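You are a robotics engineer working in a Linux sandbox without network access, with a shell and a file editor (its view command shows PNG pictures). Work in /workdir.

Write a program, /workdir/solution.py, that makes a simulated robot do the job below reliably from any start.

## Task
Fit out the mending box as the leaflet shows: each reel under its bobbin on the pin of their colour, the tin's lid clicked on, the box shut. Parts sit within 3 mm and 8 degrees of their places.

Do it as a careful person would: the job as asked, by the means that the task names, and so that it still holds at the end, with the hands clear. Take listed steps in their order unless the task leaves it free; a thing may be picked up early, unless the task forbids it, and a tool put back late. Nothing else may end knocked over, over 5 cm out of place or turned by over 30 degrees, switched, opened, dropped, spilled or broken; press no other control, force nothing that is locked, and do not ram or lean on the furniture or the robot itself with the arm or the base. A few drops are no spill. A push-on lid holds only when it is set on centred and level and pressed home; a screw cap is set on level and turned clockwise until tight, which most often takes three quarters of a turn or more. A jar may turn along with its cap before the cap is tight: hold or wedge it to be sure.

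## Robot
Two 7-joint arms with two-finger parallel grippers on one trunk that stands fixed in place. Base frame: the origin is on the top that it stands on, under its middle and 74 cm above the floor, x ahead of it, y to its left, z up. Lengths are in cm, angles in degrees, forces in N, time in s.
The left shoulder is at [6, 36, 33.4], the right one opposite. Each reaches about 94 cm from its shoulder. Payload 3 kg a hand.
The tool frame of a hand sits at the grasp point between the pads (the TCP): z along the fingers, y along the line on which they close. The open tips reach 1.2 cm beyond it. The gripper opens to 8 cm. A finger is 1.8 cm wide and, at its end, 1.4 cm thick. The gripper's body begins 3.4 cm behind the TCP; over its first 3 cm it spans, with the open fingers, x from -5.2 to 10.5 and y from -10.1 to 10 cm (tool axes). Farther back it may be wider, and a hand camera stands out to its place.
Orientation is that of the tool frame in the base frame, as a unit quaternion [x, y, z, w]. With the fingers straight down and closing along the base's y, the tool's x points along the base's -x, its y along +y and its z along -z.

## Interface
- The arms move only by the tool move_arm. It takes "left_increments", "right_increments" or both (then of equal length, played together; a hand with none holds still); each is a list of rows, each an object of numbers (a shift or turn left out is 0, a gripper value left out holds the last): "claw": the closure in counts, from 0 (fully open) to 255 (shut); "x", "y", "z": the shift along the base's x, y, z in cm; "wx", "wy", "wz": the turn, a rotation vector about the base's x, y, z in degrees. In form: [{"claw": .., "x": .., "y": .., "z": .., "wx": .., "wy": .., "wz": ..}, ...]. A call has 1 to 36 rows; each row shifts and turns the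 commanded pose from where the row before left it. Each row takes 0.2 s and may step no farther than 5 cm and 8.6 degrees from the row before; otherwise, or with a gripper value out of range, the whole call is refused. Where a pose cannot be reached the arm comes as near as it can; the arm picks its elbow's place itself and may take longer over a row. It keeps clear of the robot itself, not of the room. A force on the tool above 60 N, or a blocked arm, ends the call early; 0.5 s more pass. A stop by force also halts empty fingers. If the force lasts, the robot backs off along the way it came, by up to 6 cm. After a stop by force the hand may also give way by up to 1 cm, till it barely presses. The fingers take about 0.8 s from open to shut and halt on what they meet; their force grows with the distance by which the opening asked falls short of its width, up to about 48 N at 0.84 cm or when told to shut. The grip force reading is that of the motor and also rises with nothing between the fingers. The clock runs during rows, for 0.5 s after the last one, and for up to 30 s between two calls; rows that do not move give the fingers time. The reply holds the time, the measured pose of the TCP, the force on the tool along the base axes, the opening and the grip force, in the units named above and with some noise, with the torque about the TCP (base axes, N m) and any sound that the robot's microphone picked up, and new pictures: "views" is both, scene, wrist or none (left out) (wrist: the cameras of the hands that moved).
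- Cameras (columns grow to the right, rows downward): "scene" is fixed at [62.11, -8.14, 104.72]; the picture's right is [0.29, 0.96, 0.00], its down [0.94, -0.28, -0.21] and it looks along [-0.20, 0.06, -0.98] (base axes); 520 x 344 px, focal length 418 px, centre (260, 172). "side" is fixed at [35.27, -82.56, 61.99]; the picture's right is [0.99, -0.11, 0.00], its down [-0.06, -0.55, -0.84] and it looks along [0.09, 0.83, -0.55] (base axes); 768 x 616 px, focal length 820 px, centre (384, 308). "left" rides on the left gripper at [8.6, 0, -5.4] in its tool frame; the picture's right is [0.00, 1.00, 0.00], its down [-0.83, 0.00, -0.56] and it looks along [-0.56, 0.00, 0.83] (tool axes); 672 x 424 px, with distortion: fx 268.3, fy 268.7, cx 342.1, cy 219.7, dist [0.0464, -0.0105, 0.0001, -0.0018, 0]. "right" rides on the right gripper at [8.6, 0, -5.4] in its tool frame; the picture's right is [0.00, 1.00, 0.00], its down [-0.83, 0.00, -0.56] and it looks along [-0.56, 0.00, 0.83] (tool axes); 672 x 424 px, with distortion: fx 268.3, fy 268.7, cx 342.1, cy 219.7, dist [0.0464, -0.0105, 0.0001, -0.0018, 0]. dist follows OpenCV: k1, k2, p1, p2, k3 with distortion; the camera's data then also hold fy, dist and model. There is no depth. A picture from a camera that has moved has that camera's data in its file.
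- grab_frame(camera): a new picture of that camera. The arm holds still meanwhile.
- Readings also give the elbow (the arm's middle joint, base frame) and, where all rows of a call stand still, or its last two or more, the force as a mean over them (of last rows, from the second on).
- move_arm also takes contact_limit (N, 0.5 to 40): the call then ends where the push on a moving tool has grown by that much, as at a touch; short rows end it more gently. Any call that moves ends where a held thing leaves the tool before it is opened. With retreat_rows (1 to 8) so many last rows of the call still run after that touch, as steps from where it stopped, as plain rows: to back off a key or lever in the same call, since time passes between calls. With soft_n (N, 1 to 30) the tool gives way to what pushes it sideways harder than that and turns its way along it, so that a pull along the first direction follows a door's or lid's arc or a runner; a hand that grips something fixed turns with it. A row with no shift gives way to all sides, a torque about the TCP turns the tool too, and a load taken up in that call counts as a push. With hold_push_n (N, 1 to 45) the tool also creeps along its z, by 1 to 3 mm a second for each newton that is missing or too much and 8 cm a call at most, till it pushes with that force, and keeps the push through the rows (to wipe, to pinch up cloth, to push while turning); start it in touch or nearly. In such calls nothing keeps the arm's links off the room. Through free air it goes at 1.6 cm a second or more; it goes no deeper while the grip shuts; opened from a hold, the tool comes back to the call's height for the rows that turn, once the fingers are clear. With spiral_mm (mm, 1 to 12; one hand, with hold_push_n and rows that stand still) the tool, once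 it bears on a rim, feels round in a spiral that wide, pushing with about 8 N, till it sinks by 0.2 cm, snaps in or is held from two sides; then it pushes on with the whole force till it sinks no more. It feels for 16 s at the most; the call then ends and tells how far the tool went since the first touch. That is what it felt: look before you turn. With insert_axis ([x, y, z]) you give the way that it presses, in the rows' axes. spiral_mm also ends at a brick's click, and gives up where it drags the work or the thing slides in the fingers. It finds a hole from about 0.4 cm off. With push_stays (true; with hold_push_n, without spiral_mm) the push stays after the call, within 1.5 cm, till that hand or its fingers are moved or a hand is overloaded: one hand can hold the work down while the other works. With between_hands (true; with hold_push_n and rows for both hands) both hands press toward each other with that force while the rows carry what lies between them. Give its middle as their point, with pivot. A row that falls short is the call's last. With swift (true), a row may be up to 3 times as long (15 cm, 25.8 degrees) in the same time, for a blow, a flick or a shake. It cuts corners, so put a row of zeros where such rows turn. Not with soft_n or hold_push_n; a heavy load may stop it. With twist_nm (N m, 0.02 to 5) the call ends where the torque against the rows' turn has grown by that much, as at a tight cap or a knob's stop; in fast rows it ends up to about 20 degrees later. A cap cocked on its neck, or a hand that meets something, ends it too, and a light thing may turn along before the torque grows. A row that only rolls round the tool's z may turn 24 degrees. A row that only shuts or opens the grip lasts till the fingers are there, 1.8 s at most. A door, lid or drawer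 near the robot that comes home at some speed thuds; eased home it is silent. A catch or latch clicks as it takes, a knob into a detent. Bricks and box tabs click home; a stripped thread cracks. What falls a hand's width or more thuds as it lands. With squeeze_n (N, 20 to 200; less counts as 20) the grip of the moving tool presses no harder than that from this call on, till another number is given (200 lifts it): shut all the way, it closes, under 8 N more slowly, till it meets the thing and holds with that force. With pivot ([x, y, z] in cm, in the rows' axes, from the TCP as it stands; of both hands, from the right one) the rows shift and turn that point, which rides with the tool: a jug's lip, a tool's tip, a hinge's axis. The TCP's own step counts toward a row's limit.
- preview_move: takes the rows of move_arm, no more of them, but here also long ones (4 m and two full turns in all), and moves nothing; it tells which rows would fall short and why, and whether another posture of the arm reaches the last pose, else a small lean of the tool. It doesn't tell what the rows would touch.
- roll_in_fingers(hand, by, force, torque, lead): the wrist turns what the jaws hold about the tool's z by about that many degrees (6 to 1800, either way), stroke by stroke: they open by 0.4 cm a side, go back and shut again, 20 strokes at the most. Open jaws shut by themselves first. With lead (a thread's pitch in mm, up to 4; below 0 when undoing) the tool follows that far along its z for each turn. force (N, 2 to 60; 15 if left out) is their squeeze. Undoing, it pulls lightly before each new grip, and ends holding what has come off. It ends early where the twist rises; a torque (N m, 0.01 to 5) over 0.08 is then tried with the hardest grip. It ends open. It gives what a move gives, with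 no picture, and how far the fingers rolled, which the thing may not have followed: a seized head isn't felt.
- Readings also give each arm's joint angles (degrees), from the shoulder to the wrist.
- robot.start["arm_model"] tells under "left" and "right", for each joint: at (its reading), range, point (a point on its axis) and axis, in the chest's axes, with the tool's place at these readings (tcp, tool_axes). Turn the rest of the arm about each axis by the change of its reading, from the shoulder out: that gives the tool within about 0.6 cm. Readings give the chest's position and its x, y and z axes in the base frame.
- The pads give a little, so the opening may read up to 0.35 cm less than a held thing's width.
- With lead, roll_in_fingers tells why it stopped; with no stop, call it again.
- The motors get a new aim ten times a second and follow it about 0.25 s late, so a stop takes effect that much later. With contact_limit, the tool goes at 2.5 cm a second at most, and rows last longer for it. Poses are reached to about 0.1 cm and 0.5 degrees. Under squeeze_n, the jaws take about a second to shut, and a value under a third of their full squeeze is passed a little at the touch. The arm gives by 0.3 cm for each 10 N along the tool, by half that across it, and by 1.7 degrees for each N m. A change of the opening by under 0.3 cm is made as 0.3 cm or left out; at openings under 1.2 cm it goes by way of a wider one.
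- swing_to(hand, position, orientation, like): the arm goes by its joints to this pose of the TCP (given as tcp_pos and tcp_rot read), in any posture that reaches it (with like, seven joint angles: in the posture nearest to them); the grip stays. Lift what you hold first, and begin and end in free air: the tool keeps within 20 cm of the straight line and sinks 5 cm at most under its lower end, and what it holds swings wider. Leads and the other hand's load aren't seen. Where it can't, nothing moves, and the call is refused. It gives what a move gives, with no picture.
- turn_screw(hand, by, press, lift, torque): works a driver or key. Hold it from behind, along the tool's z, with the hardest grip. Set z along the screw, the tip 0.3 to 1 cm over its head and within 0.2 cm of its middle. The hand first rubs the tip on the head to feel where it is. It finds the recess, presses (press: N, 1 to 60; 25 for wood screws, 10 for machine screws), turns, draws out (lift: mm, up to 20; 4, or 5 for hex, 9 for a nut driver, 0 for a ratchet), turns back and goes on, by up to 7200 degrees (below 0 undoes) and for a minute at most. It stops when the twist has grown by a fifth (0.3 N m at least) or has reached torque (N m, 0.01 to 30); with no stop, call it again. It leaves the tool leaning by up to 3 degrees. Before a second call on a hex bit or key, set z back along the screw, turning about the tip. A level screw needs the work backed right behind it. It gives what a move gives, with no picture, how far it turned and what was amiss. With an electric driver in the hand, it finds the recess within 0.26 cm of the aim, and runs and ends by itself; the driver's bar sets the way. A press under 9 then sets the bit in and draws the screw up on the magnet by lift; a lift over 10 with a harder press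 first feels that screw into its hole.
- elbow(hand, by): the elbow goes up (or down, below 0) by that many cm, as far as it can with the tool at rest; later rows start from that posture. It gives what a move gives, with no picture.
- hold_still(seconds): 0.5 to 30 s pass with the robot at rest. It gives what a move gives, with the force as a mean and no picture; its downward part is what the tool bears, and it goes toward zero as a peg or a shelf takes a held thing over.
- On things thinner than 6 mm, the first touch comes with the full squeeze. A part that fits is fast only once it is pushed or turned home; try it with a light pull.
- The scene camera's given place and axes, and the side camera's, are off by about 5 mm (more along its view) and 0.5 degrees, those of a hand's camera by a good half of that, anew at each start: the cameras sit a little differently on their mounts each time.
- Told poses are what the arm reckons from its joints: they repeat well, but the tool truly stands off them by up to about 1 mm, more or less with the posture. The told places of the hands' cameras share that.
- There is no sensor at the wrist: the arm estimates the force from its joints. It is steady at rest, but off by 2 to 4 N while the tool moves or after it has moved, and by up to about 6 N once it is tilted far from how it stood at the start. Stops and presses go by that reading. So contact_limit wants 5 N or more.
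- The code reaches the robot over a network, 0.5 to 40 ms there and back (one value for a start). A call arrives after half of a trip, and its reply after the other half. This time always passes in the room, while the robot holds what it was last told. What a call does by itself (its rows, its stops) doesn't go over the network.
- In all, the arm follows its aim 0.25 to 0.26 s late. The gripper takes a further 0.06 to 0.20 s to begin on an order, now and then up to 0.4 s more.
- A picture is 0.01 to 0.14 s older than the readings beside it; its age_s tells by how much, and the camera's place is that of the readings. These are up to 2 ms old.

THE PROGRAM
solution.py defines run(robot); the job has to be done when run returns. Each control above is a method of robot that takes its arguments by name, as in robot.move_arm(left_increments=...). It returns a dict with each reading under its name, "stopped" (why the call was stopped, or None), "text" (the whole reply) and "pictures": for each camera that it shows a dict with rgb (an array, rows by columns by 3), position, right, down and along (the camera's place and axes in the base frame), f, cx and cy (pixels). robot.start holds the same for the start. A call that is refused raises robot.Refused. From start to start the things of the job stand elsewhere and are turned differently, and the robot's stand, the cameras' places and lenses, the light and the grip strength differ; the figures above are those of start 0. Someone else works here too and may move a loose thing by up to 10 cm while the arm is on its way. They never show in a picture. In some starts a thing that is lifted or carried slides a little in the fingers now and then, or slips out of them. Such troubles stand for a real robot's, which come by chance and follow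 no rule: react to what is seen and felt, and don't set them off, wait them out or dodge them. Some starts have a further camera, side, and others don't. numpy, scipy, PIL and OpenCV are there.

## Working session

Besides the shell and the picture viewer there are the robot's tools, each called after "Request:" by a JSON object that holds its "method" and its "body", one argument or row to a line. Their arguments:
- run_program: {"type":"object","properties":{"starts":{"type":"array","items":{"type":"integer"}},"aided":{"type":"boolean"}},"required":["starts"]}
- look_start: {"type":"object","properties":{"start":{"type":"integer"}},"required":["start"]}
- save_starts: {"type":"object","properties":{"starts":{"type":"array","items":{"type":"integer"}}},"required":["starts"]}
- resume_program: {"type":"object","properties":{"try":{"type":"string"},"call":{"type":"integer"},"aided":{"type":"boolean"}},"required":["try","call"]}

Start 0 reads:
clock: 0.0
left_tcp_pos: [56.68, 21.95, 29.34]
left_tcp_rot: [0.0, 1.0, 0.0, -0.001]
left_ft_force: [0.0, 0.0, 0.0]
left_wrist_torque: [0.0, 0.0, 0.0]
left_gripper_width: 8.02
left_grasp_force: 0.1
left_joint angles: [10.6, -1.2, 4.8, 126.0, 0.2, 55.3, 15.4]
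left_elbow: [13.3, 33.91, 65.19]
right_tcp_pos: [53.43, -14.56, 28.29]
right_tcp_rot: [0.0, 1.0, 0.0, 0.0]
right_ft_force: [0.0, 0.0, 0.0]
right_wrist_torque: [0.0, 0.0, 0.0]
right_gripper_width: 8.02
right_grasp_force: 0.1
right_joint angles: [19.4, -1.4, 4.9, 127.9, 0.2, 53.5, 24.2]
right_elbow: [12.79, -32.9, 65.2]
chest position: [0.01, -0.01, 33.42]
chest axes: [[1.0, 0.0, 0.0], [0.0, 1.0, 0.0], [0.0, 0.0, 1.0]]
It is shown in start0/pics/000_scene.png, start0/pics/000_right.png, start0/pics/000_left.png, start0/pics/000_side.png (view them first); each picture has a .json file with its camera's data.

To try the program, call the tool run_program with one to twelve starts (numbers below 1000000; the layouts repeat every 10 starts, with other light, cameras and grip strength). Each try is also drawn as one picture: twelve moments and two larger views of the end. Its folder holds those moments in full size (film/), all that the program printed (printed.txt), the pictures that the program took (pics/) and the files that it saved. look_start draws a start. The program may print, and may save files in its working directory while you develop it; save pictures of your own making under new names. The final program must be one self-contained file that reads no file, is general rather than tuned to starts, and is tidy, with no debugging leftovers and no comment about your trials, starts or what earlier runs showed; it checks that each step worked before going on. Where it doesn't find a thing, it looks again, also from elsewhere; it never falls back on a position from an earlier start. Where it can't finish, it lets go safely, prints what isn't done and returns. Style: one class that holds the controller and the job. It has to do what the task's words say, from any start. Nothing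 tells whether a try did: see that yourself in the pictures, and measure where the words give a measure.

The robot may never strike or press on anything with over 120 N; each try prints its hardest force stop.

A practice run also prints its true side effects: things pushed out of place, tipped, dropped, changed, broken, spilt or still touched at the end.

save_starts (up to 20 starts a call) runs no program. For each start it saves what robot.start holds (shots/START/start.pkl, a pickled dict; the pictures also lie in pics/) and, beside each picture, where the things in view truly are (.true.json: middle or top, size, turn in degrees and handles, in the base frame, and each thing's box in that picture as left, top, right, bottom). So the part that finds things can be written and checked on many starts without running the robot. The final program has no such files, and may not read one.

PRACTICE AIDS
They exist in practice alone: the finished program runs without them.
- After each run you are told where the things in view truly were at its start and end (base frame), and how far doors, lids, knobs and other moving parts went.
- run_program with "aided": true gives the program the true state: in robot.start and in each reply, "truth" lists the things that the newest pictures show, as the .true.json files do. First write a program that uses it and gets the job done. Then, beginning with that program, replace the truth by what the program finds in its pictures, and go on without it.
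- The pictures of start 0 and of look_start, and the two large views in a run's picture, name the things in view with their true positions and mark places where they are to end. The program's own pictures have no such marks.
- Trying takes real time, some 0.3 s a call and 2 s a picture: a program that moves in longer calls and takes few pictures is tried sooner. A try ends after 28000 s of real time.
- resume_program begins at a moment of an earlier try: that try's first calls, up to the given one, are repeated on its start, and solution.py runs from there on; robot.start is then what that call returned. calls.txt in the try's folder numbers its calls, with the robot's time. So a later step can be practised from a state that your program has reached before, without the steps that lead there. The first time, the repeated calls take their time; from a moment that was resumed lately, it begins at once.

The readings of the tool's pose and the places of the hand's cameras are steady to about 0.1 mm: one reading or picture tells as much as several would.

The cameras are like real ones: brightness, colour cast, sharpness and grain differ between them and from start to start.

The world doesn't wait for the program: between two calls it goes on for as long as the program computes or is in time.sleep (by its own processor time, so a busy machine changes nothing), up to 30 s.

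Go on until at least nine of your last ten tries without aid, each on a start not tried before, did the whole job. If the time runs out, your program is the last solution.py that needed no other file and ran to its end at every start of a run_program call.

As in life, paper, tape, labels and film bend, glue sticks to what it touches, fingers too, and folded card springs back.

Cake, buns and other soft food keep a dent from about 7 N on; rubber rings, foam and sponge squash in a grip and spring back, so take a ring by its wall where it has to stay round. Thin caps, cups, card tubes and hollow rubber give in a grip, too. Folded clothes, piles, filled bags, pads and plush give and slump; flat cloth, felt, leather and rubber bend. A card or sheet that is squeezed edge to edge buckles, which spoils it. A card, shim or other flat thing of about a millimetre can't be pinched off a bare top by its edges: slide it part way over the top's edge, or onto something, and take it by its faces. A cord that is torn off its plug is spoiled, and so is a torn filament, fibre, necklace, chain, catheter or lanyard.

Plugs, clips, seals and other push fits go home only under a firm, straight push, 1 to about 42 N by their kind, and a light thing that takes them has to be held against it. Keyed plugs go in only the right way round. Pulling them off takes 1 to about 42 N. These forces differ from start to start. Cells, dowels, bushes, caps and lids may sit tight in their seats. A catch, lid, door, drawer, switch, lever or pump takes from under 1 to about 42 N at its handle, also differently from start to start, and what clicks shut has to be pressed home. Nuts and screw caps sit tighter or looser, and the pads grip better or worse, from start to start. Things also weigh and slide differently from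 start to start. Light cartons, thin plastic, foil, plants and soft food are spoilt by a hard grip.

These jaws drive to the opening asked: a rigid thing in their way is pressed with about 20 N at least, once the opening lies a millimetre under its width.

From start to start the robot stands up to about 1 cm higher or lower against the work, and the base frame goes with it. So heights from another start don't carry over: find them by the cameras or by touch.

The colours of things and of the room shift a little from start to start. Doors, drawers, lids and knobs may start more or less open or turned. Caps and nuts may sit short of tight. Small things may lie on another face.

```bash
cd /workdir; ls -laR . | head -60; cat start0/pics/*.json; nproc; free -g; python3 -c "import cv2,scipy,numpy;print(cv2.__version__,scipy.__version__,numpy.__version__)"
```

```text
.:
total 16
drwxr-xr-x  4 agent agent 4096 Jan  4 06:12 .
drwxr-xr-x 22 root  root  4096 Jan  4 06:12 ..
drwxr-xr-x  2 agent agent 4096 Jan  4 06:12 pics
drwxr-xr-x  3 agent agent 4096 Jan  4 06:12 start0

./pics:
total 8
drwxr-xr-x 2 agent agent 4096 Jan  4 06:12 .
drwxr-xr-x 4 agent agent 4096 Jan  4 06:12 ..

./start0:
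total 12
drwxr-xr-x 3 agent agent 4096 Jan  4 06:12 .
drwxr-xr-x 4 agent agent 4096 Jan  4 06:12 ..
drwxr-xr-x 2 agent agent 4096 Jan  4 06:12 pics

./start0/pics:
total 1940
drwxr-xr-x 2 agent agent   4096 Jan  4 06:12 .
drwxr-xr-x 3 agent agent   4096 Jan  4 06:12 ..
-rw-r--r-- 1 agent agent    269 Jan  1  1970 000_left.json
-rw-r--r-- 1 agent agent 381832 Jan  1  1970 000_left.png
-rw-r--r-- 1 agent agent    272 Jan  1  1970 000_right.json
-rw-r--r-- 1 agent agent 457206 Jan  1  1970 000_right.png
-rw-r--r-- 1 agent agent    194 Jan  1  1970 000_scene.json
-rw-r--r-- 1 agent agent 323240 Jan  1  1970 000_scene.png
-rw-r--r-- 1 agent agent    196 Jan  1  1970 000_side.json
-rw-r--r-- 1 agent agent 792091 Jan  1  1970 000_side.png
{"position": [48.08, 21.92, 34.81], "right": [-0.0003, 1.0, 0.0001], "down": [0.828, 0.0002, 0.5609], "along": [0.5609, 0.0002, -0.828], "f": 268.3, "cx": 342.1, "cy": 219.7, "fy": 268.7, "dist": [0.0464, -0.0105, 0.0001, -0.0018, 0], "model": "radial", "age_s": 0.049}{"position": [44.84, -14.38, 33.71], "right": [-0.0013, 1.0, 0.0001], "down": [0.8271, 0.0009, 0.5621], "along": [0.5621, 0.0008, -0.8271], "f": 268.3, "cx": 342.1, "cy": 219.7, "fy": 268.7, "dist": [0.0464, -0.0105, 0.0001, -0.0018, 0], "model": "radial", "age_s": 0.043}{"position": [62.11, -8.14, 104.72], "right": [0.2884, 0.9575, 0.0], "down": [0.9361, -0.282, -0.2101], "along": [-0.2012, 0.0606, -0.9777], "f": 418.1, "cx": 260.0, "cy": 172.0, "age_s": 0.096}{"position": [35.27, -82.56, 61.99], "right": [0.9937, -0.1117, 0.0], "down": [-0.0613, -0.5455, -0.8359], "along": [0.0934, 0.8306, -0.5489], "f": 819.5, "cx": 384.0, "cy": 308.0, "age_s": 0.102}2
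               total        used        free      shared  buff/cache   available
Mem:               3           0           3           0           0           3
Swap:              0           0           0
4.12.0 1.16.1 2.3.5
```

View /workdir/start0/pics/000_scene.png

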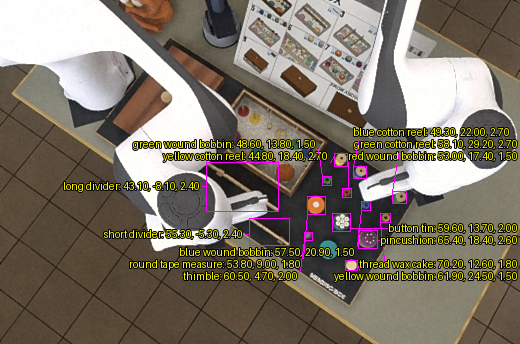

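View /workdir/start0/pics/000_side.png

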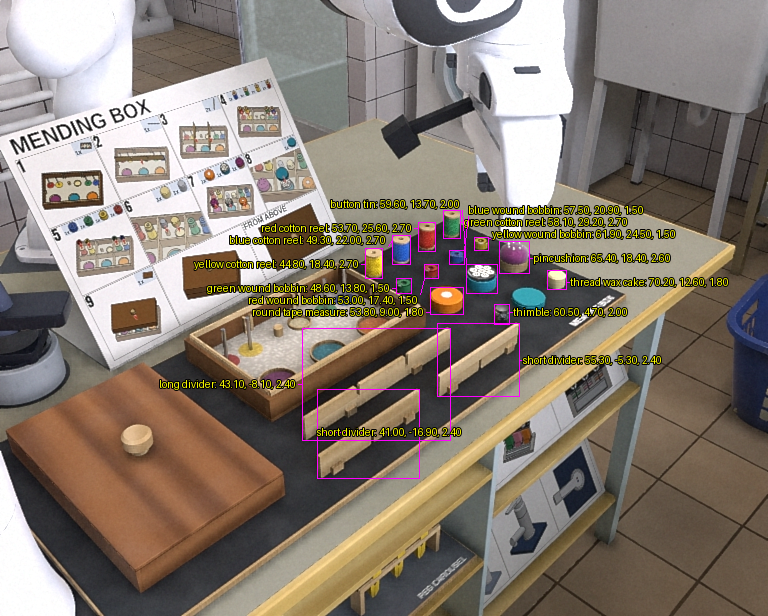

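View /workdir/start0/pics/000_left.png

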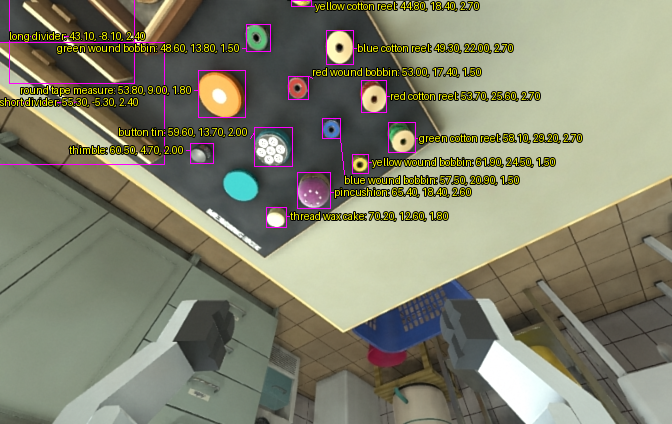

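View /workdir/start0/pics/000_right.png

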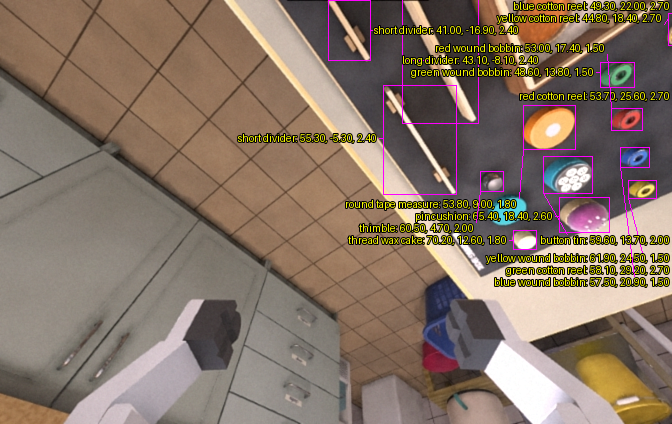

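Request:
{"method": "save_starts", "body": {
  "starts": [0,1,2,3,4,5,6,7,8,9,10,11,12,13,14,15,16,17,18,19]
}}

```text
shots/0: start.pkl, pics/000_scene.true.json, pics/000_right.true.json, pics/000_left.true.json, pics/000_side.true.json
shots/1: start.pkl, pics/000_scene.true.json, pics/000_right.true.json, pics/000_left.true.json, pics/000_side.true.json
shots/2: start.pkl, pics/000_scene.true.json, pics/000_right.true.json, pics/000_left.true.json, pics/000_side.true.json
shots/3: start.pkl, pics/000_scene.true.json, pics/000_right.true.json, pics/000_left.true.json, pics/000_side.true.json
shots/4: start.pkl, pics/000_scene.true.json, pics/000_right.true.json, pics/000_left.true.json, pics/000_side.true.json
shots/5: start.pkl, pics/000_scene.true.json, pics/000_right.true.json, pics/000_left.true.json, pics/000_side.true.json
shots/6: start.pkl, pics/000_scene.true.json, pics/000_right.true.json, pics/000_left.true.json, pics/000_side.true.json
shots/7: start.pkl, pics/000_scene.true.json, pics/000_right.true.json, pics/000_left.true.json, pics/000_side.true.json
shots/8: start.pkl, pics/000_scene.true.json, pics/000_right.true.json, pics/000_left.true.json, pics/000_side.true.json
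shots/9: start.pkl, pics/000_scene.true.json, pics/000_right.true.json, pics/000_left.true.json, pics/000_side.true.json
shots/10: start.pkl, pics/000_scene.true.json, pics/000_right.true.json, pics/000_left.true.json, pics/000_side.true.json
shots/11: start.pkl, pics/000_scene.true.json, pics/000_right.true.json, pics/000_left.true.json, pics/000_side.true.json
shots/12: start.pkl, pics/000_scene.true.json, pics/000_right.true.json, pics/000_left.true.json, pics/000_side.true.json
shots/13: start.pkl, pics/000_scene.true.json, pics/000_right.true.json, pics/000_left.true.json, pics/000_side.true.json
shots/14: start.pkl, pics/000_scene.true.json, pics/000_right.true.json, pics/000_left.true.json, pics/000_side.true.json
shots/15: start.pkl, pics/000_scene.true.json, pics/000_right.true.json, pics/000_left.true.json, pics/000_side.true.json
shots/16: start.pkl, pics/000_scene.true.json, pics/000_right.true.json, pics/000_left.true.json, pics/000_side.true.json
shots/17: start.pkl, pics/000_scene.true.json, pics/000_right.true.json, pics/000_left.true.json, pics/000_side.true.json
shots/18: start.pkl, pics/000_scene.true.json, pics/000_right.true.json, pics/000_left.true.json, pics/000_side.true.json
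shots/19: start.pkl, pics/000_scene.true.json, pics/000_right.true.json, pics/000_left.true.json, pics/000_side.true.json
```

```bash
cd /workdir; ls -R shots | head -40; cat shots/0/pics/*scene*.true.json
```

```text
shots:
0
1
10
11
12
13
14
15
16
17
18
19
2
3
4
5
6
7
8
9

shots/0:
pics
start.pkl

shots/0/pics:
000_left.json
000_left.png
000_left.true.json
000_right.json
000_right.png
000_right.true.json
000_scene.json
000_scene.png
000_scene.true.json
000_side.json
000_side.png
000_side.true.json

{"time_s": 0.0, "things": [{"name": "long divider", "centre": [43.1, -8.1, 2.4], "size": [23.9, 0.4, 3.0], "yaw": 39.0, "tilt": 0, "foot_top_z": [0.9, 3.9], "box": [206, 162, 278, 211]}, {"name": "short divider", "centre": [41.0, -16.9, 2.4], "size": [14.9, 0.4, 3.0], "yaw": 39.0, "tilt": 0, "foot_top_z": [0.9, 3.9]}, {"name": "short divider", "centre": [55.3, -5.3, 2.4], "size": [14.9, 0.4, 3.0], "yaw": 39.0, "tilt": 0, "foot_top_z": [0.9, 3.9], "box": [249, 218, 289, 245]}, {"name": "red cotton reel", "centre": [53.7, 25.6, 2.7], "size": [2.5, 2.5, 3.6], "yaw": 39.0, "tilt": 0, "foot_top_z": [0.9, 4.5]}, {"name": "red wound bobbin", "centre": [53.0, 17.4, 1.5], "size": [2.1, 2.1, 1.2], "yaw": 39.0, "tilt": 0, "foot_top_z": [0.9, 2.1], "box": [342, 188, 351, 197]}, {"name": "yellow cotton reel", "centre": [44.8, 18.4, 2.7], "size": [2.5, 2.5, 3.6], "yaw": 39.0, "tilt": 0, "foot_top_z": [0.9, 4.5], "box": [334, 153, 347, 166]}, {"name": "yellow wound bobbin", "centre": [61.9, 24.5, 1.5], "size": [2.1, 2.1, 1.2], "yaw": 39.0, "tilt": 0, "foot_top_z": [0.9, 2.1], "box": [380, 213, 390, 222]}, {"name": "green cotton reel", "centre": [58.1, 29.2, 2.7], "size": [2.5, 2.5, 3.6], "yaw": 39.0, "tilt": 0, "foot_top_z": [0.9, 4.5], "box": [392, 191, 406, 203]}, {"name": "green wound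 bobbin", "centre": [48.6, 13.8, 1.5], "size": [2.1, 2.1, 1.2], "yaw": 39.0, "tilt": 0, "foot_top_z": [0.9, 2.1], "box": [322, 176, 331, 185]}, {"name": "blue cotton reel", "centre": [49.3, 22.0, 2.7], "size": [2.5, 2.5, 3.6], "yaw": 39.0, "tilt": 0, "foot_top_z": [0.9, 4.5], "box": [353, 166, 366, 178]}, {"name": "blue wound bobbin", "centre": [57.5, 20.9, 1.5], "size": [2.1, 2.1, 1.2], "yaw": 39.0, "tilt": 0, "foot_top_z": [0.9, 2.1], "box": [361, 201, 370, 210]}, {"name": "pincushion", "centre": [65.4, 18.4, 2.6], "size": [4.3, 4.3, 3.5], "yaw": 39.0, "tilt": 0, "foot_top_z": [0.9, 4.4], "box": [358, 230, 377, 248]}, {"name": "round tape measure", "centre": [53.8, 9.0, 1.8], "size": [4.4, 4.4, 1.8], "yaw": 39.0, "tilt": 0, "foot_top_z": [0.9, 2.7], "box": [307, 196, 325, 214]}, {"name": "thread wax cake", "centre": [70.2, 12.6, 1.8], "size": [2.5, 2.5, 1.8], "yaw": 39.0, "tilt": 0, "foot_top_z": [0.9, 2.7], "box": [345, 260, 357, 270]}, {"name": "button tin", "centre": [59.6, 13.7, 2.0], "size": [4.2, 4.2, 2.3], "yaw": 39.0, "tilt": 0, "foot_top_z": [0.9, 3.2], "box": [332, 213, 350, 231]}, {"name": "thimble", "centre": [60.5, 4.7, 2.0], "size": [1.9, 1.9, 2.2], "yaw": 39.0, "tilt": 0, "foot_top_z": [0.9, 3.1], "box": [304, 232, 312, 240]}]}
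```

```bash
cd /workdir; mkdir -p dev; cat > dev/mont.py <<'E'
import sys,cv2,numpy as np
def mont(files,cols,out,scale=1.0):
    ims=[cv2.imread(f) for f in files]
    ims=[cv2.resize(i,None,fx=scale,fy=scale,interpolation=cv2.INTER_CUBIC if scale>1 else cv2.INTER_AREA) for i in ims]
    h=max(i.shape[0] for i in ims);w=max(i.shape[1] for i in ims)
    rows=(len(ims)+cols-1)//cols
    M=np.zeros((rows*h,cols*w,3),np.uint8)
    for k,i in enumerate(ims):
        r,c=divmod(k,cols);M[r*h:r*h+i.shape[0],c*w:c*w+i.shape[1]]=i
        cv2.putText(M,files[k][-28:],(c*w+2,r*h+12),0,0.4,(0,255,255),1)
    cv2.imwrite(out,M)
if __name__=='__main__':
    mont(sys.argv[4:],int(sys.argv[2]),sys.argv[1],float(sys.argv[3]))
E
python3 dev/mont.py dev/a.png 3 1 shots/{0,1,2,3,4,5,6,7,8,9,10,11}/pics/000_scene.png
python3 - <<'E'
import pickle
d=pickle.load(open('/workdir/shots/0/start.pkl','rb'))
for k,v in d.items():
    if k!='pictures': print(k,v)
print({k:list(v) for k,v in d['pictures'].items()})
E
python3 -c "
import cv2
i=cv2.imread('/workdir/shots/0/pics/000_side.png');cv2.imwrite('/workdir/dev/b.png',cv2.resize(i[50:480,0:460],None,fx=3,fy=3,interpolation=cv2.INTER_CUBIC))"
```

```text
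stopped None
text clock: 0.0
left_tcp_pos: [56.68, 21.95, 29.34]
left_tcp_rot: [0.0, 1.0, 0.0, -0.001]
left_ft_force: [0.0, 0.0, 0.0]
left_wrist_torque: [0.0, 0.0, 0.0]
left_gripper_width: 8.02
left_grasp_force: 0.1
left_joint angles: [10.6, -1.2, 4.8, 126.0, 0.2, 55.3, 15.4]
left_elbow: [13.3, 33.91, 65.19]
right_tcp_pos: [53.43, -14.56, 28.29]
right_tcp_rot: [0.0, 1.0, 0.0, 0.0]
right_ft_force: [0.0, 0.0, 0.0]
right_wrist_torque: [0.0, 0.0, 0.0]
right_gripper_width: 8.02
right_grasp_force: 0.1
right_joint angles: [19.4, -1.4, 4.9, 127.9, 0.2, 53.5, 24.2]
right_elbow: [12.79, -32.9, 65.2]
chest position: [0.01, -0.01, 33.42]
chest axes: [[1.0, 0.0, 0.0], [0.0, 1.0, 0.0], [0.0, 0.0, 1.0]]
clock 0.0
left_tcp_pos [56.68, 21.95, 29.34]
left_tcp_rot [0.0, 1.0, 0.0, -0.001]
left_ft_force [0.0, 0.0, 0.0]
left_wrist_torque [0.0, 0.0, 0.0]
left_gripper_width 8.02
left_grasp_force 0.1
left_joint angles [10.6, -1.2, 4.8, 126.0, 0.2, 55.3, 15.4]
left_elbow [13.3, 33.91, 65.19]
right_tcp_pos [53.43, -14.56, 28.29]
right_tcp_rot [0.0, 1.0, 0.0, 0.0]
right_ft_force [0.0, 0.0, 0.0]
right_wrist_torque [0.0, 0.0, 0.0]
right_gripper_width 8.02
right_grasp_force 0.1
right_joint angles [19.4, -1.4, 4.9, 127.9, 0.2, 53.5, 24.2]
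right_elbow [12.79, -32.9, 65.2]
chest position [0.01, -0.01, 33.42]
chest axes [[1.0, 0.0, 0.0], [0.0, 1.0, 0.0], [0.0, 0.0, 1.0]]
arm_model {'left': {'at': [10.65, -1.21, 4.81, 126.0, 0.15, 55.29, 15.36], 'range': [[-164.0, 164.0], [-99.0, 99.0], [-164.0, 164.0], [6.0, 174.0], [-164.0, 164.0], [-33.0, 179.0], [-209.0, 119.0]], 'point': [[6.0, 36.0, 0.0], [6.0, 36.0, 0.0], [5.34, 36.12, 31.6], [13.29, 33.93, 31.77], [48.23, 24.3, 16.63], [48.23, 24.3, 16.63], [56.7, 21.97, 5.92]], 'axis': [[0.0, 0.0, -1.0], [0.1847, 0.9828, 0.0], [0.0208, -0.0039, -0.9998], [0.2664, 0.9639, 0.0018], [-0.7918, 0.2178, 0.5706], [0.2649, 0.9643, -0.0004], [0.0015, 0.0, 1.0]], 'slides': [False, False, False, False, False, False, False], 'tcp': [56.69, 21.96, -4.08], 'tool_axes': [[-1.0, 0.0, 0.0015], [0.0, 1.0, 0.0], [-0.0015, 0.0, -1.0]]}, 'right': {'at': [19.41, -1.43, 4.89, 127.91, 0.16, 53.5, 24.17], 'range': [[-164.0, 164.0], [-99.0, 99.0], [-164.0, 164.0], [6.0, 174.0], [-164.0, 164.0], [-33.0, 179.0], [-209.0, 119.0]], 'point': [[6.0, -36.0, 0.0], [6.0, -36.0, 0.0], [5.26, -36.26, 31.59], [12.77, -32.87, 31.8], [45.4, -18.18, 15.6], [45.4, -18.18, 15.6], [53.43, -14.57, 4.9]], 'axis': [[0.0, 0.0, 1.0], [-0.3324, 0.9432, 0.0], [-0.0235, -0.0083, 0.9997], [-0.4115, 0.9114, -0.0021], [0.7333, 0.3297, -0.5946], [-0.41, 0.9121, 0.0001], [0.0002, 0.0002, -1.0]], 'slides': [False, False, False, False, False, False, False], 'tcp': [53.43, -14.56, -5.1], 'tool_axes': [[-1.0, -0.0005, -0.0002], [-0.0005, 1.0, 0.0002], [0.0002, 0.0002, -1.0]]}}
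{'scene': ['position', 'right', 'down', 'along', 'f', 'cx', 'cy', 'age_s', 'rgb'], 'right': ['position', 'right', 'down', 'along', 'f', 'cx', 'cy', 'fy', 'dist', 'model', 'age_s', 'rgb'], 'left': ['position', 'right', 'down', 'along', 'f', 'cx', 'cy', 'fy', 'dist', 'model', 'age_s', 'rgb'], 'side': ['position', 'right', 'down', 'along', 'f', 'cx', 'cy', 'age_s', 'rgb']}
```

View /workdir/dev/a.png

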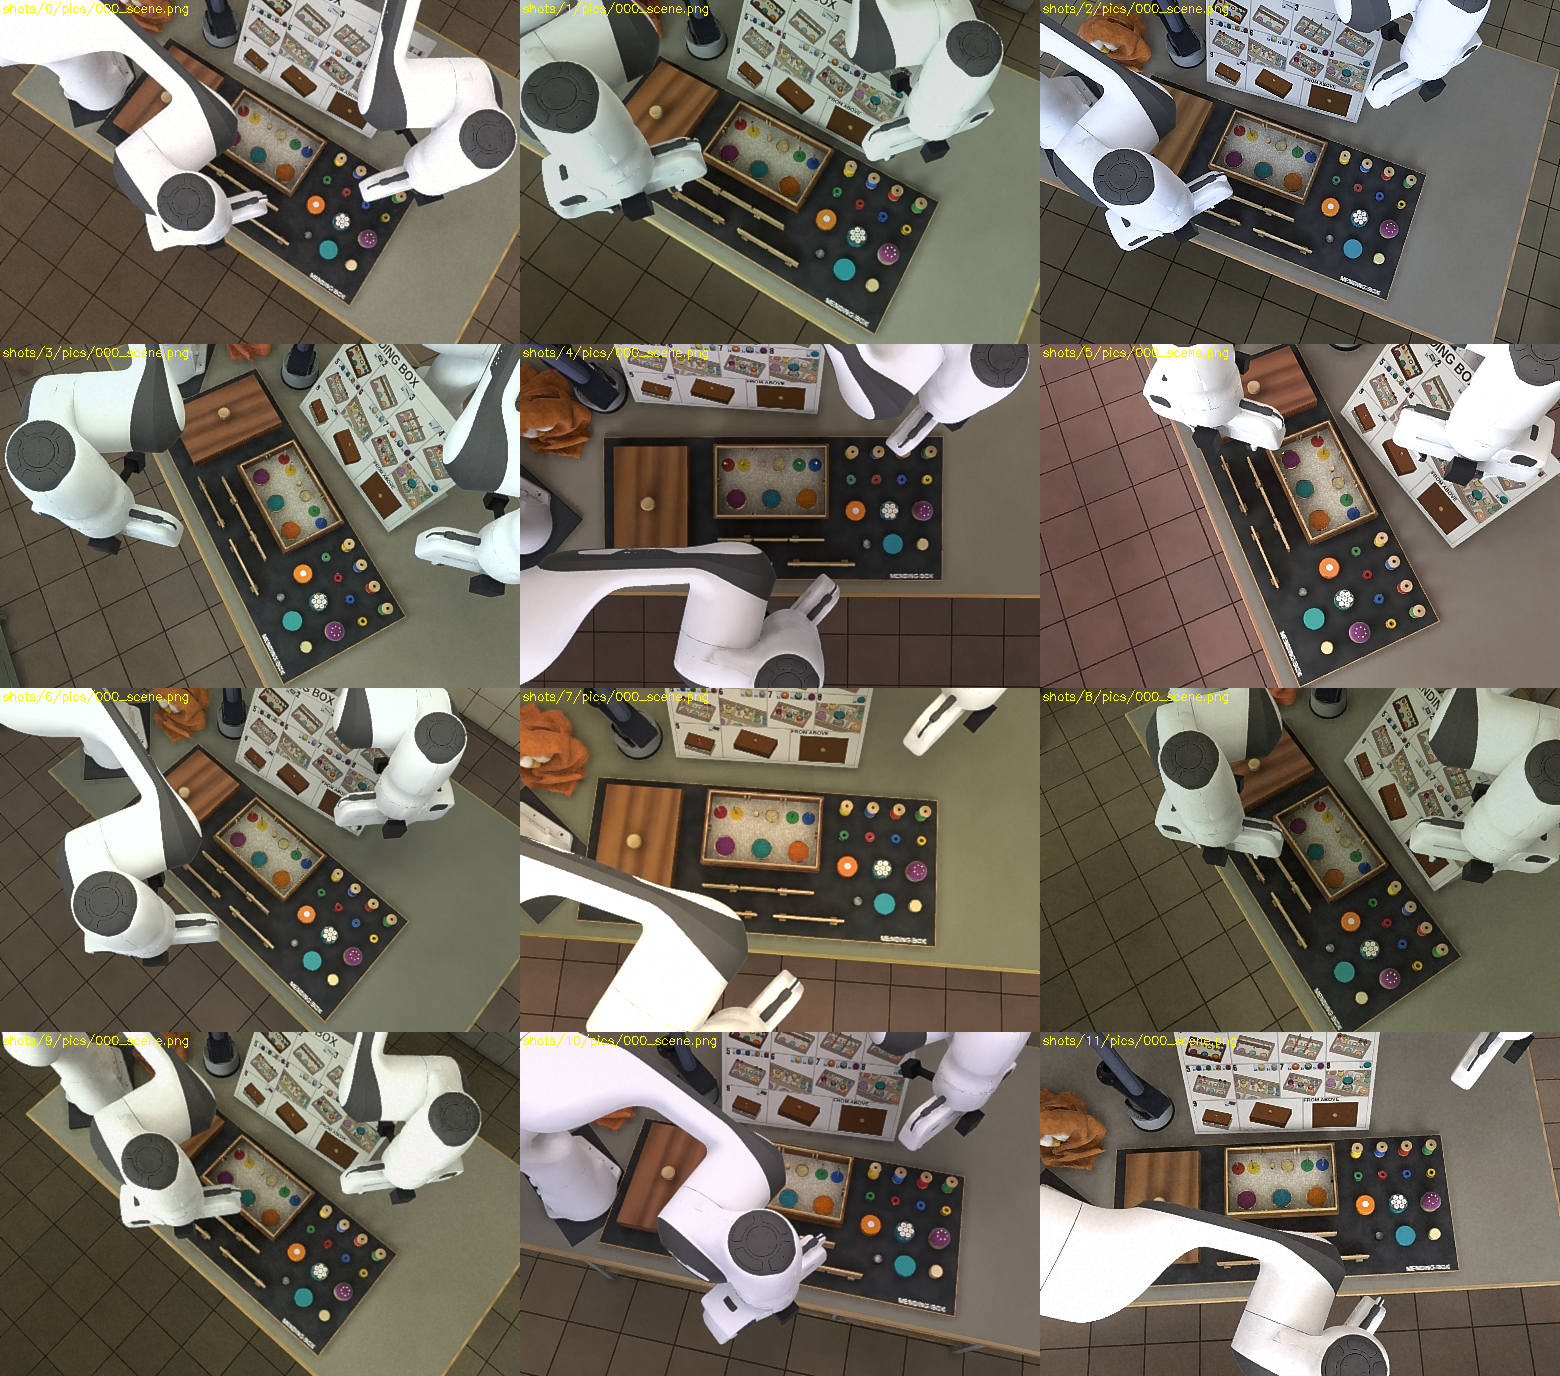

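View /workdir/dev/b.png

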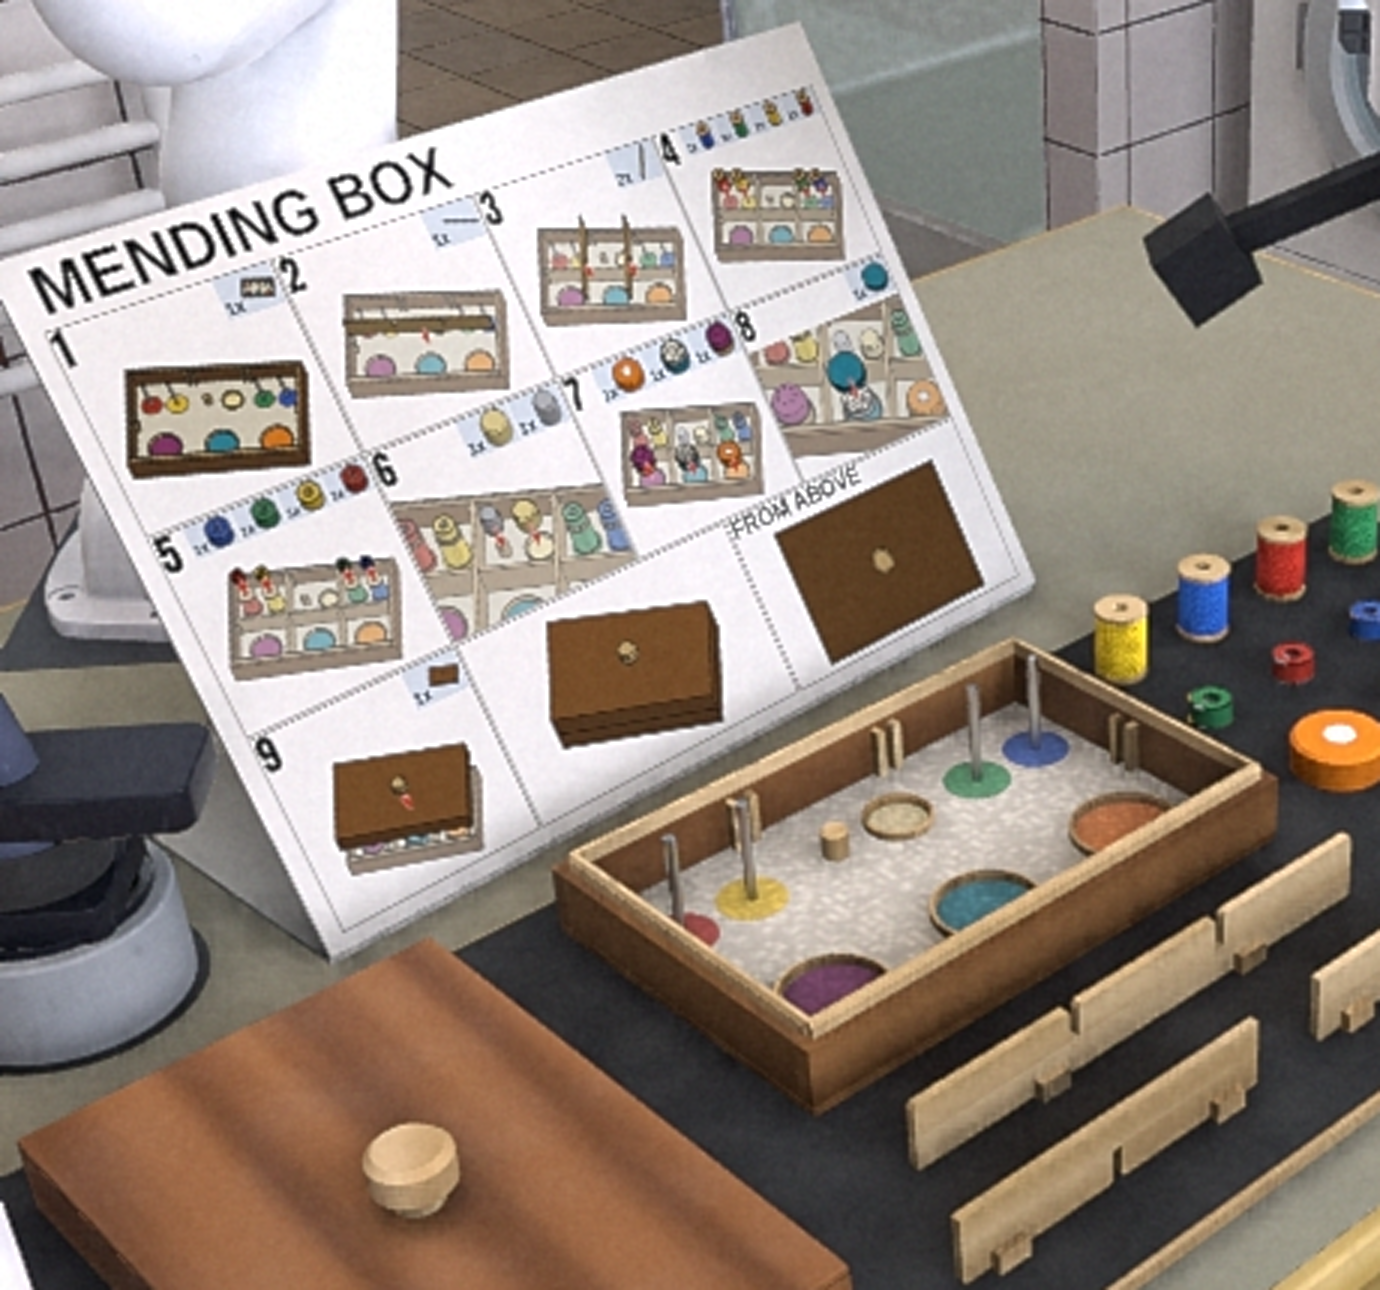

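```bash
cd /workdir; cat > dev/truths.py <<'E'
import json,glob,numpy as np,pickle
for s in range(20):
    T={}
    for f in sorted(glob.glob(f'shots/{s}/pics/*.true.json')):
        for t in json.load(open(f))['things']:
            T[(t['name'],tuple(t['centre']))]=t
    d=pickle.load(open(f'shots/{s}/start.pkl','rb'))
    L=[t for t in T.values() if t['name']=='long divider'][0]
    a=np.radians(L['yaw']);R=np.array([[np.cos(a),np.sin(a)],[-np.sin(a),np.cos(a)]])
    print(s,L['centre'],L['yaw'],L['foot_top_z'],d['left_tcp_pos'],d['right_tcp_pos'],d['pictures']['scene']['position'],list(d['pictures']), d['chest position'])
    if s in(0,1,2,3,10,11):
      for t in T.values():
        print('    ',t['name'],np.round(R@(np.array(t['centre'][:2])-L['centre'][:2]),2),t['size'],t['yaw'],t['tilt'],t['foot_top_z'],{k:v for k,v in t.items() if k not in('name','centre','size','yaw','tilt','foot_top_z','box')})
E
python3 dev/truths.py
```

```text
0 [43.1, -8.1, 2.4] 39.0 [0.9, 3.9] [56.68, 21.95, 29.34] [53.43, -14.56, 28.29] [ 62.11  -8.14 104.72] ['scene', 'right', 'left', 'side'] [0.01, -0.01, 33.42]
     long divider [0. 0.] [23.9, 0.4, 3.0] 39.0 0 [0.9, 3.9] {}
     short divider [-7.17 -5.52] [14.9, 0.4, 3.0] 39.0 0 [0.9, 3.9] {}
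     short divider [11.24 -5.5 ] [14.9, 0.4, 3.0] 39.0 0 [0.9, 3.9] {}
     red cotton reel [29.45 19.52] [2.5, 2.5, 3.6] 39.0 0 [0.9, 4.5] {}
     red wound bobbin [23.74 13.59] [2.1, 2.1, 1.2] 39.0 0 [0.9, 2.1] {}
     yellow cotton reel [18.   19.52] [2.5, 2.5, 3.6] 39.0 0 [0.9, 4.5] {}
     yellow wound bobbin [35.13 13.5 ] [2.1, 2.1, 1.2] 39.0 0 [0.9, 2.1] {}
     green cotton reel [35.13 19.55] [2.5, 2.5, 3.6] 39.0 0 [0.9, 4.5] {}
     green wound bobbin [18.06 13.56] [2.1, 2.1, 1.2] 39.0 0 [0.9, 2.1] {}
     blue cotton reel [23.76 19.49] [2.5, 2.5, 3.6] 39.0 0 [0.9, 4.5] {}
     blue wound bobbin [29.44 13.48] [2.1, 2.1, 1.2] 39.0 0 [0.9, 2.1] {}
     pincushion [34.01  6.56] [4.3, 4.3, 3.5] 39.0 0 [0.9, 4.4] {}
     round tape measure [19.08  6.56] [4.4, 4.4, 1.8] 39.0 0 [0.9, 2.7] {}
     thread wax cake [34.09 -0.97] [2.5, 2.5, 1.8] 39.0 0 [0.9, 2.7] {}
     button tin [26.54  6.56] [4.2, 4.2, 2.3] 39.0 0 [0.9, 3.2] {}
     thimble [21.58 -1.  ] [1.9, 1.9, 2.2] 39.0 0 [0.9, 3.1] {}
1 [44.9, -5.7, 2.1] 40.0 [0.6, 3.6] [53.52, 26.34, 25.75] [50.65, -19.03, 35.29] [ 78.66  -7.2  100.64] ['scene', 'right', 'left', 'side'] [-0.01, 0.0, 33.41]
     long divider [0. 0.] [23.9, 0.4, 3.0] 40.0 0 [0.6, 3.6] {}
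     short divider [-7.25 -5.53] [14.9, 0.4, 3.0] 40.0 0 [0.6, 3.6] {}
     short divider [11.21 -5.62] [14.9, 0.4, 3.0] 40.0 0 [0.6, 3.6] {}
     red cotton reel [29.46 19.4 ] [2.5, 2.5, 3.6] 40.0 0 [0.6, 4.2] {}
     red wound bobbin [23.75 13.36] [2.1, 2.1, 1.2] 40.0 0 [0.6, 1.8] {}
     yellow cotton reel [18.11 19.4 ] [2.5, 2.5, 3.6] 40.0 0 [0.6, 4.2] {}
     yellow wound bobbin [35.18 13.3 ] [2.1, 2.1, 1.2] 40.0 0 [0.6, 1.8] {}
     green cotton reel [35.15 19.33] [2.5, 2.5, 3.6] 40.0 0 [0.6, 4.2] {}
     green wound bobbin [18.06 13.43] [2.1, 2.1, 1.2] 40.0 0 [0.6, 1.8] {}
     blue cotton reel [23.79 19.33] [2.5, 2.5, 3.6] 40.0 0 [0.6, 4.2] {}
     blue wound bobbin [29.49 13.37] [2.1, 2.1, 1.2] 40.0 0 [0.6, 1.8] {}
     pincushion [34.02  6.31] [4.3, 4.3, 3.5] 40.0 0 [0.6, 4.1] {}
     round tape measure [19.04  6.35] [4.4, 4.4, 1.8] 40.0 0 [0.6, 2.4] {}
     thread wax cake [34.03 -1.14] [2.5, 2.5, 1.8] 40.0 0 [0.6, 2.4] {}
     button tin [26.49  6.36] [4.2, 4.2, 2.3] 40.0 0 [0.6, 2.9] {}
     thimble [21.53 -1.1 ] [1.9, 1.9, 2.2] 40.0 0 [0.6, 2.8] {}
2 [47.0, -6.0, 2.3] 38.0 [0.8, 3.8] [49.21, 31.34, 30.33] [49.14, -17.38, 26.32] [ 71.1   -5.74 102.99] ['scene', 'right', 'left', 'side'] [0.01, -0.01, 33.41]
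     long divider [0. 0.] [23.9, 0.4, 3.0] 38.0 0 [0.8, 3.8] {}
     short divider [-7.23 -5.52] [14.9, 0.4, 3.0] 38.0 0 [0.8, 3.8] {}
     short divider [11.21 -5.46] [14.9, 0.4, 3.0] 38.0 0 [0.8, 3.8] {}
     red cotton reel [29.21 19.69] [2.5, 2.5, 3.6] 38.0 0 [0.8, 4.4] {}
     red wound bobbin [23.54 13.72] [2.1, 2.1, 1.2] 38.0 0 [0.8, 2.0] {}
     yellow cotton reel [17.81 19.71] [2.5, 2.5, 3.6] 38.0 0 [0.8, 4.4] {}
     yellow wound bobbin [35.   13.77] [2.1, 2.1, 1.2] 38.0 0 [0.8, 2.0] {}
     green cotton reel [34.9  19.82] [2.5, 2.5, 3.6] 38.0 0 [0.8, 4.4] {}
     green wound bobbin [17.91 13.67] [2.1, 2.1, 1.2] 38.0 0 [0.8, 2.0] {}
     blue cotton reel [23.51 19.7 ] [2.5, 2.5, 3.6] 38.0 0 [0.8, 4.4] {}
     blue wound bobbin [29.24 13.71] [2.1, 2.1, 1.2] 38.0 0 [0.8, 2.0] {}
     pincushion [33.86  6.79] [4.3, 4.3, 3.5] 38.0 0 [0.8, 4.3] {}
     round tape measure [18.92  6.67] [4.4, 4.4, 1.8] 38.0 0 [0.8, 2.6] {}
     thread wax cake [33.93 -0.75] [2.5, 2.5, 1.8] 38.0 0 [0.8, 2.6] {}
     button tin [26.46  6.74] [4.2, 4.2, 2.3] 38.0 0 [0.8, 3.1] {}
     thimble [21.47 -0.78] [1.9, 1.9, 2.2] 38.0 0 [0.8, 3.0] {}
3 [46.4, -4.1, 2.0] 42.0 [0.5, 3.5] [54.49, 37.02, 34.86] [62.25, -18.0, 35.43] [ 74.19   7.93 101.01] ['scene', 'right', 'left', 'side'] [-0.0, 0.02, 33.39]
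     long divider [0. 0.] [23.9, 0.4, 3.0] 42.0 0 [0.5, 3.5] {}
     short divider [-7.22 -5.48] [14.9, 0.4, 3.0] 42.0 0 [0.5, 3.5] {}
     short divider [11.13 -5.58] [14.9, 0.4, 3.0] 42.0 0 [0.5, 3.5] {}
     red cotton reel [29.51 19.32] [2.5, 2.5, 3.6] 42.0 0 [0.5, 4.1] {}
     red wound bobbin [23.8  13.43] [2.1, 2.1, 1.2] 42.0 0 [0.5, 1.7] {}
     yellow cotton reel [18.17 19.43] [2.5, 2.5, 3.6] 42.0 0 [0.5, 4.1] {}
     yellow wound bobbin [35.21 13.25] [2.1, 2.1, 1.2] 42.0 0 [0.5, 1.7] {}
     green cotton reel [35.24 19.27] [2.5, 2.5, 3.6] 42.0 0 [0.5, 4.1] {}
     green wound bobbin [18.13 13.41] [2.1, 2.1, 1.2] 42.0 0 [0.5, 1.7] {}
     blue cotton reel [23.84 19.31] [2.5, 2.5, 3.6] 42.0 0 [0.5, 4.1] {}
     blue wound bobbin [29.47 13.3 ] [2.1, 2.1, 1.2] 42.0 0 [0.5, 1.7] {}
     pincushion [34.08  6.32] [4.3, 4.3, 3.5] 42.0 0 [0.5, 4.0] {}
     round tape measure [19.07  6.38] [4.4, 4.4, 1.8] 42.0 0 [0.5, 2.3] {}
     thread wax cake [34.05 -1.19] [2.5, 2.5, 1.8] 42.0 0 [0.5, 2.3] {}
     button tin [26.57  6.35] [4.2, 4.2, 2.3] 42.0 0 [0.5, 2.8] {}
     thimble [21.51 -1.07] [1.9, 1.9, 2.2] 42.0 0 [0.5, 2.8] {}
4 [51.6, 0.1, 1.6] 42.0 [0.1, 3.1] [56.27, 36.65, 25.89] [62.53, -5.66, 29.25] [ 50.31   9.42 105.52] ['scene', 'right', 'left', 'side'] [0.01, 0.0, 33.4]
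5 [51.1, -3.2, 1.5] 42.0 [0.0, 3.0] [45.36, 27.33, 35.04] [51.17, -8.21, 33.23] [78.54 13.98 98.84] ['scene', 'right', 'left', 'side'] [-0.02, -0.0, 33.39]
6 [51.0, -2.9, 1.8] 42.0 [0.3, 3.3] [48.31, 28.31, 27.31] [68.25, -14.48, 29.68] [ 79.39   2.13 100.28] ['scene', 'right', 'left', 'side'] [-0.01, 0.01, 33.39]
7 [45.3, -6.4, 2.0] 40.0 [0.5, 3.5] [51.09, 32.94, 32.25] [61.41, -23.25, 35.65] [ 57.39 -11.01 105.22] ['scene', 'right', 'left', 'side'] [-0.0, -0.0, 33.42]
8 [52.4, -1.8, 2.1] 43.0 [0.6, 3.6] [54.69, 30.79, 31.79] [58.63, -9.56, 28.14] [84.86  9.42 99.25] ['scene', 'right', 'left', 'side'] [0.01, 0.0, 33.38]
9 [49.3, -5.3, 1.5] 41.0 [0.0, 3.0] [52.24, 28.89, 26.45] [53.26, -10.4, 28.02] [ 7.2790e+01 -6.0000e-02  1.0175e+02] ['scene', 'right', 'left', 'side'] [0.0, 0.01, 33.39]
10 [43.1, -8.1, 2.4] 39.0 [0.9, 3.9] [51.78, 21.43, 27.83] [56.32, -20.78, 25.92] [ 69.44 -28.07  99.81] ['scene', 'right', 'left', 'side'] [-0.01, 0.01, 33.4]
     long divider [0. 0.] [23.9, 0.4, 3.0] 39.0 0 [0.9, 3.9] {}
     short divider [-7.17 -5.52] [14.9, 0.4, 3.0] 39.0 0 [0.9, 3.9] {}
     short divider [11.24 -5.5 ] [14.9, 0.4, 3.0] 39.0 0 [0.9, 3.9] {}
     red cotton reel [29.45 19.52] [2.5, 2.5, 3.6] 39.0 0 [0.9, 4.5] {}
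     red wound bobbin [23.74 13.59] [2.1, 2.1, 1.2] 39.0 0 [0.9, 2.1] {}
     yellow cotton reel [18.   19.52] [2.5, 2.5, 3.6] 39.0 0 [0.9, 4.5] {}
     yellow wound bobbin [35.13 13.5 ] [2.1, 2.1, 1.2] 39.0 0 [0.9, 2.1] {}
     green cotton reel [35.13 19.55] [2.5, 2.5, 3.6] 39.0 0 [0.9, 4.5] {}
     green wound bobbin [18.06 13.56] [2.1, 2.1, 1.2] 39.0 0 [0.9, 2.1] {}
     blue cotton reel [23.76 19.49] [2.5, 2.5, 3.6] 39.0 0 [0.9, 4.5] {}
     blue wound bobbin [29.44 13.48] [2.1, 2.1, 1.2] 39.0 0 [0.9, 2.1] {}
     pincushion [34.01  6.56] [4.3, 4.3, 3.5] 39.0 0 [0.9, 4.4] {}
     round tape measure [19.08  6.56] [4.4, 4.4, 1.8] 39.0 0 [0.9, 2.7] {}
     thread wax cake [34.09 -0.97] [2.5, 2.5, 1.8] 39.0 0 [0.9, 2.7] {}
     button tin [26.54  6.56] [4.2, 4.2, 2.3] 39.0 0 [0.9, 3.2] {}
     thimble [21.58 -1.  ] [1.9, 1.9, 2.2] 39.0 0 [0.9, 3.1] {}
11 [44.9, -5.7, 2.1] 40.0 [0.6, 3.6] [57.5, 35.64, 34.27] [66.71, -19.39, 27.2] [ 59.51 -19.31 106.4 ] ['scene', 'right', 'left', 'side'] [0.0, 0.01, 33.4]
     long divider [0. 0.] [23.9, 0.4, 3.0] 40.0 0 [0.6, 3.6] {}
     short divider [-7.25 -5.53] [14.9, 0.4, 3.0] 40.0 0 [0.6, 3.6] {}
     short divider [11.21 -5.62] [14.9, 0.4, 3.0] 40.0 0 [0.6, 3.6] {}
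     red cotton reel [29.46 19.4 ] [2.5, 2.5, 3.6] 40.0 0 [0.6, 4.2] {}
     red wound bobbin [23.75 13.36] [2.1, 2.1, 1.2] 40.0 0 [0.6, 1.8] {}
     yellow cotton reel [18.11 19.4 ] [2.5, 2.5, 3.6] 40.0 0 [0.6, 4.2] {}
     yellow wound bobbin [35.1  13.36] [2.1, 2.1, 1.2] 40.0 0 [0.6, 1.8] {}
     green cotton reel [35.15 19.33] [2.5, 2.5, 3.6] 40.0 0 [0.6, 4.2] {}
     green wound bobbin [18.06 13.43] [2.1, 2.1, 1.2] 40.0 0 [0.6, 1.8] {}
     blue cotton reel [23.79 19.33] [2.5, 2.5, 3.6] 40.0 0 [0.6, 4.2] {}
     blue wound bobbin [29.49 13.37] [2.1, 2.1, 1.2] 40.0 0 [0.6, 1.8] {}
     pincushion [34.02  6.31] [4.3, 4.3, 3.5] 40.0 0 [0.6, 4.1] {}
     round tape measure [19.04  6.35] [4.4, 4.4, 1.8] 40.0 0 [0.6, 2.4] {}
     thread wax cake [34.03 -1.14] [2.5, 2.5, 1.8] 40.0 0 [0.6, 2.4] {}
     button tin [26.49  6.36] [4.2, 4.2, 2.3] 40.0 0 [0.6, 2.9] {}
     thimble [21.53 -1.1 ] [1.9, 1.9, 2.2] 40.0 0 [0.6, 2.8] {}
12 [47.0, -6.0, 2.3] 38.0 [0.8, 3.8] [54.8, 34.13, 34.07] [54.02, -19.7, 31.47] [ 67.18  -7.5  104.01] ['scene', 'right', 'left', 'side'] [-0.02, -0.01, 33.4]
13 [46.4, -4.1, 2.0] 42.0 [0.5, 3.5] [46.91, 30.41, 30.92] [64.88, -17.57, 31.0] [ 72.09  -5.33 101.95] ['scene', 'right', 'left', 'side'] [-0.03, -0.01, 33.4]
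14 [51.6, 0.1, 1.6] 42.0 [0.1, 3.1] [47.35, 30.19, 31.39] [57.37, -12.28, 29.23] [ 52.76 -14.01 104.15] ['scene', 'right', 'left', 'side'] [0.0, -0.0, 33.39]
15 [51.1, -3.2, 1.5] 42.0 [0.0, 3.0] [58.35, 33.43, 25.67] [64.29, -12.99, 31.07] [ 70.08  -0.5  102.66] ['scene', 'right', 'left', 'side'] [0.0, -0.02, 33.41]
16 [51.0, -2.9, 1.8] 42.0 [0.3, 3.3] [55.04, 28.95, 34.38] [51.4, -9.76, 27.51] [80.23  8.   99.61] ['scene', 'right', 'left', 'side'] [-0.0, 0.0, 33.42]
17 [45.3, -6.4, 2.0] 40.0 [0.5, 3.5] [56.69, 36.0, 26.49] [54.33, -17.19, 29.03] [ 60.26 -11.48 104.7 ] ['scene', 'right', 'left', 'side'] [0.0, 0.01, 33.39]
18 [52.4, -1.8, 2.1] 43.0 [0.6, 3.6] [54.31, 29.12, 34.92] [66.85, -12.07, 31.73] [ 82.16  -0.95 100.85] ['scene', 'right', 'left', 'side'] [0.0, -0.01, 33.4]
19 [49.3, -5.3, 1.5] 41.0 [0.0, 3.0] [56.08, 37.02, 26.64] [51.41, -17.22, 30.07] [ 65.12 -15.35 102.75] ['scene', 'right', 'left', 'side'] [0.01, -0.0, 33.4]
```

```bash
cd /workdir; python3 dev/mont.py dev/a.png 3 0.7 shots/{1,2,3,4,5,6,7,8,9}/pics/000_side.png
```

```text
(no output)
```

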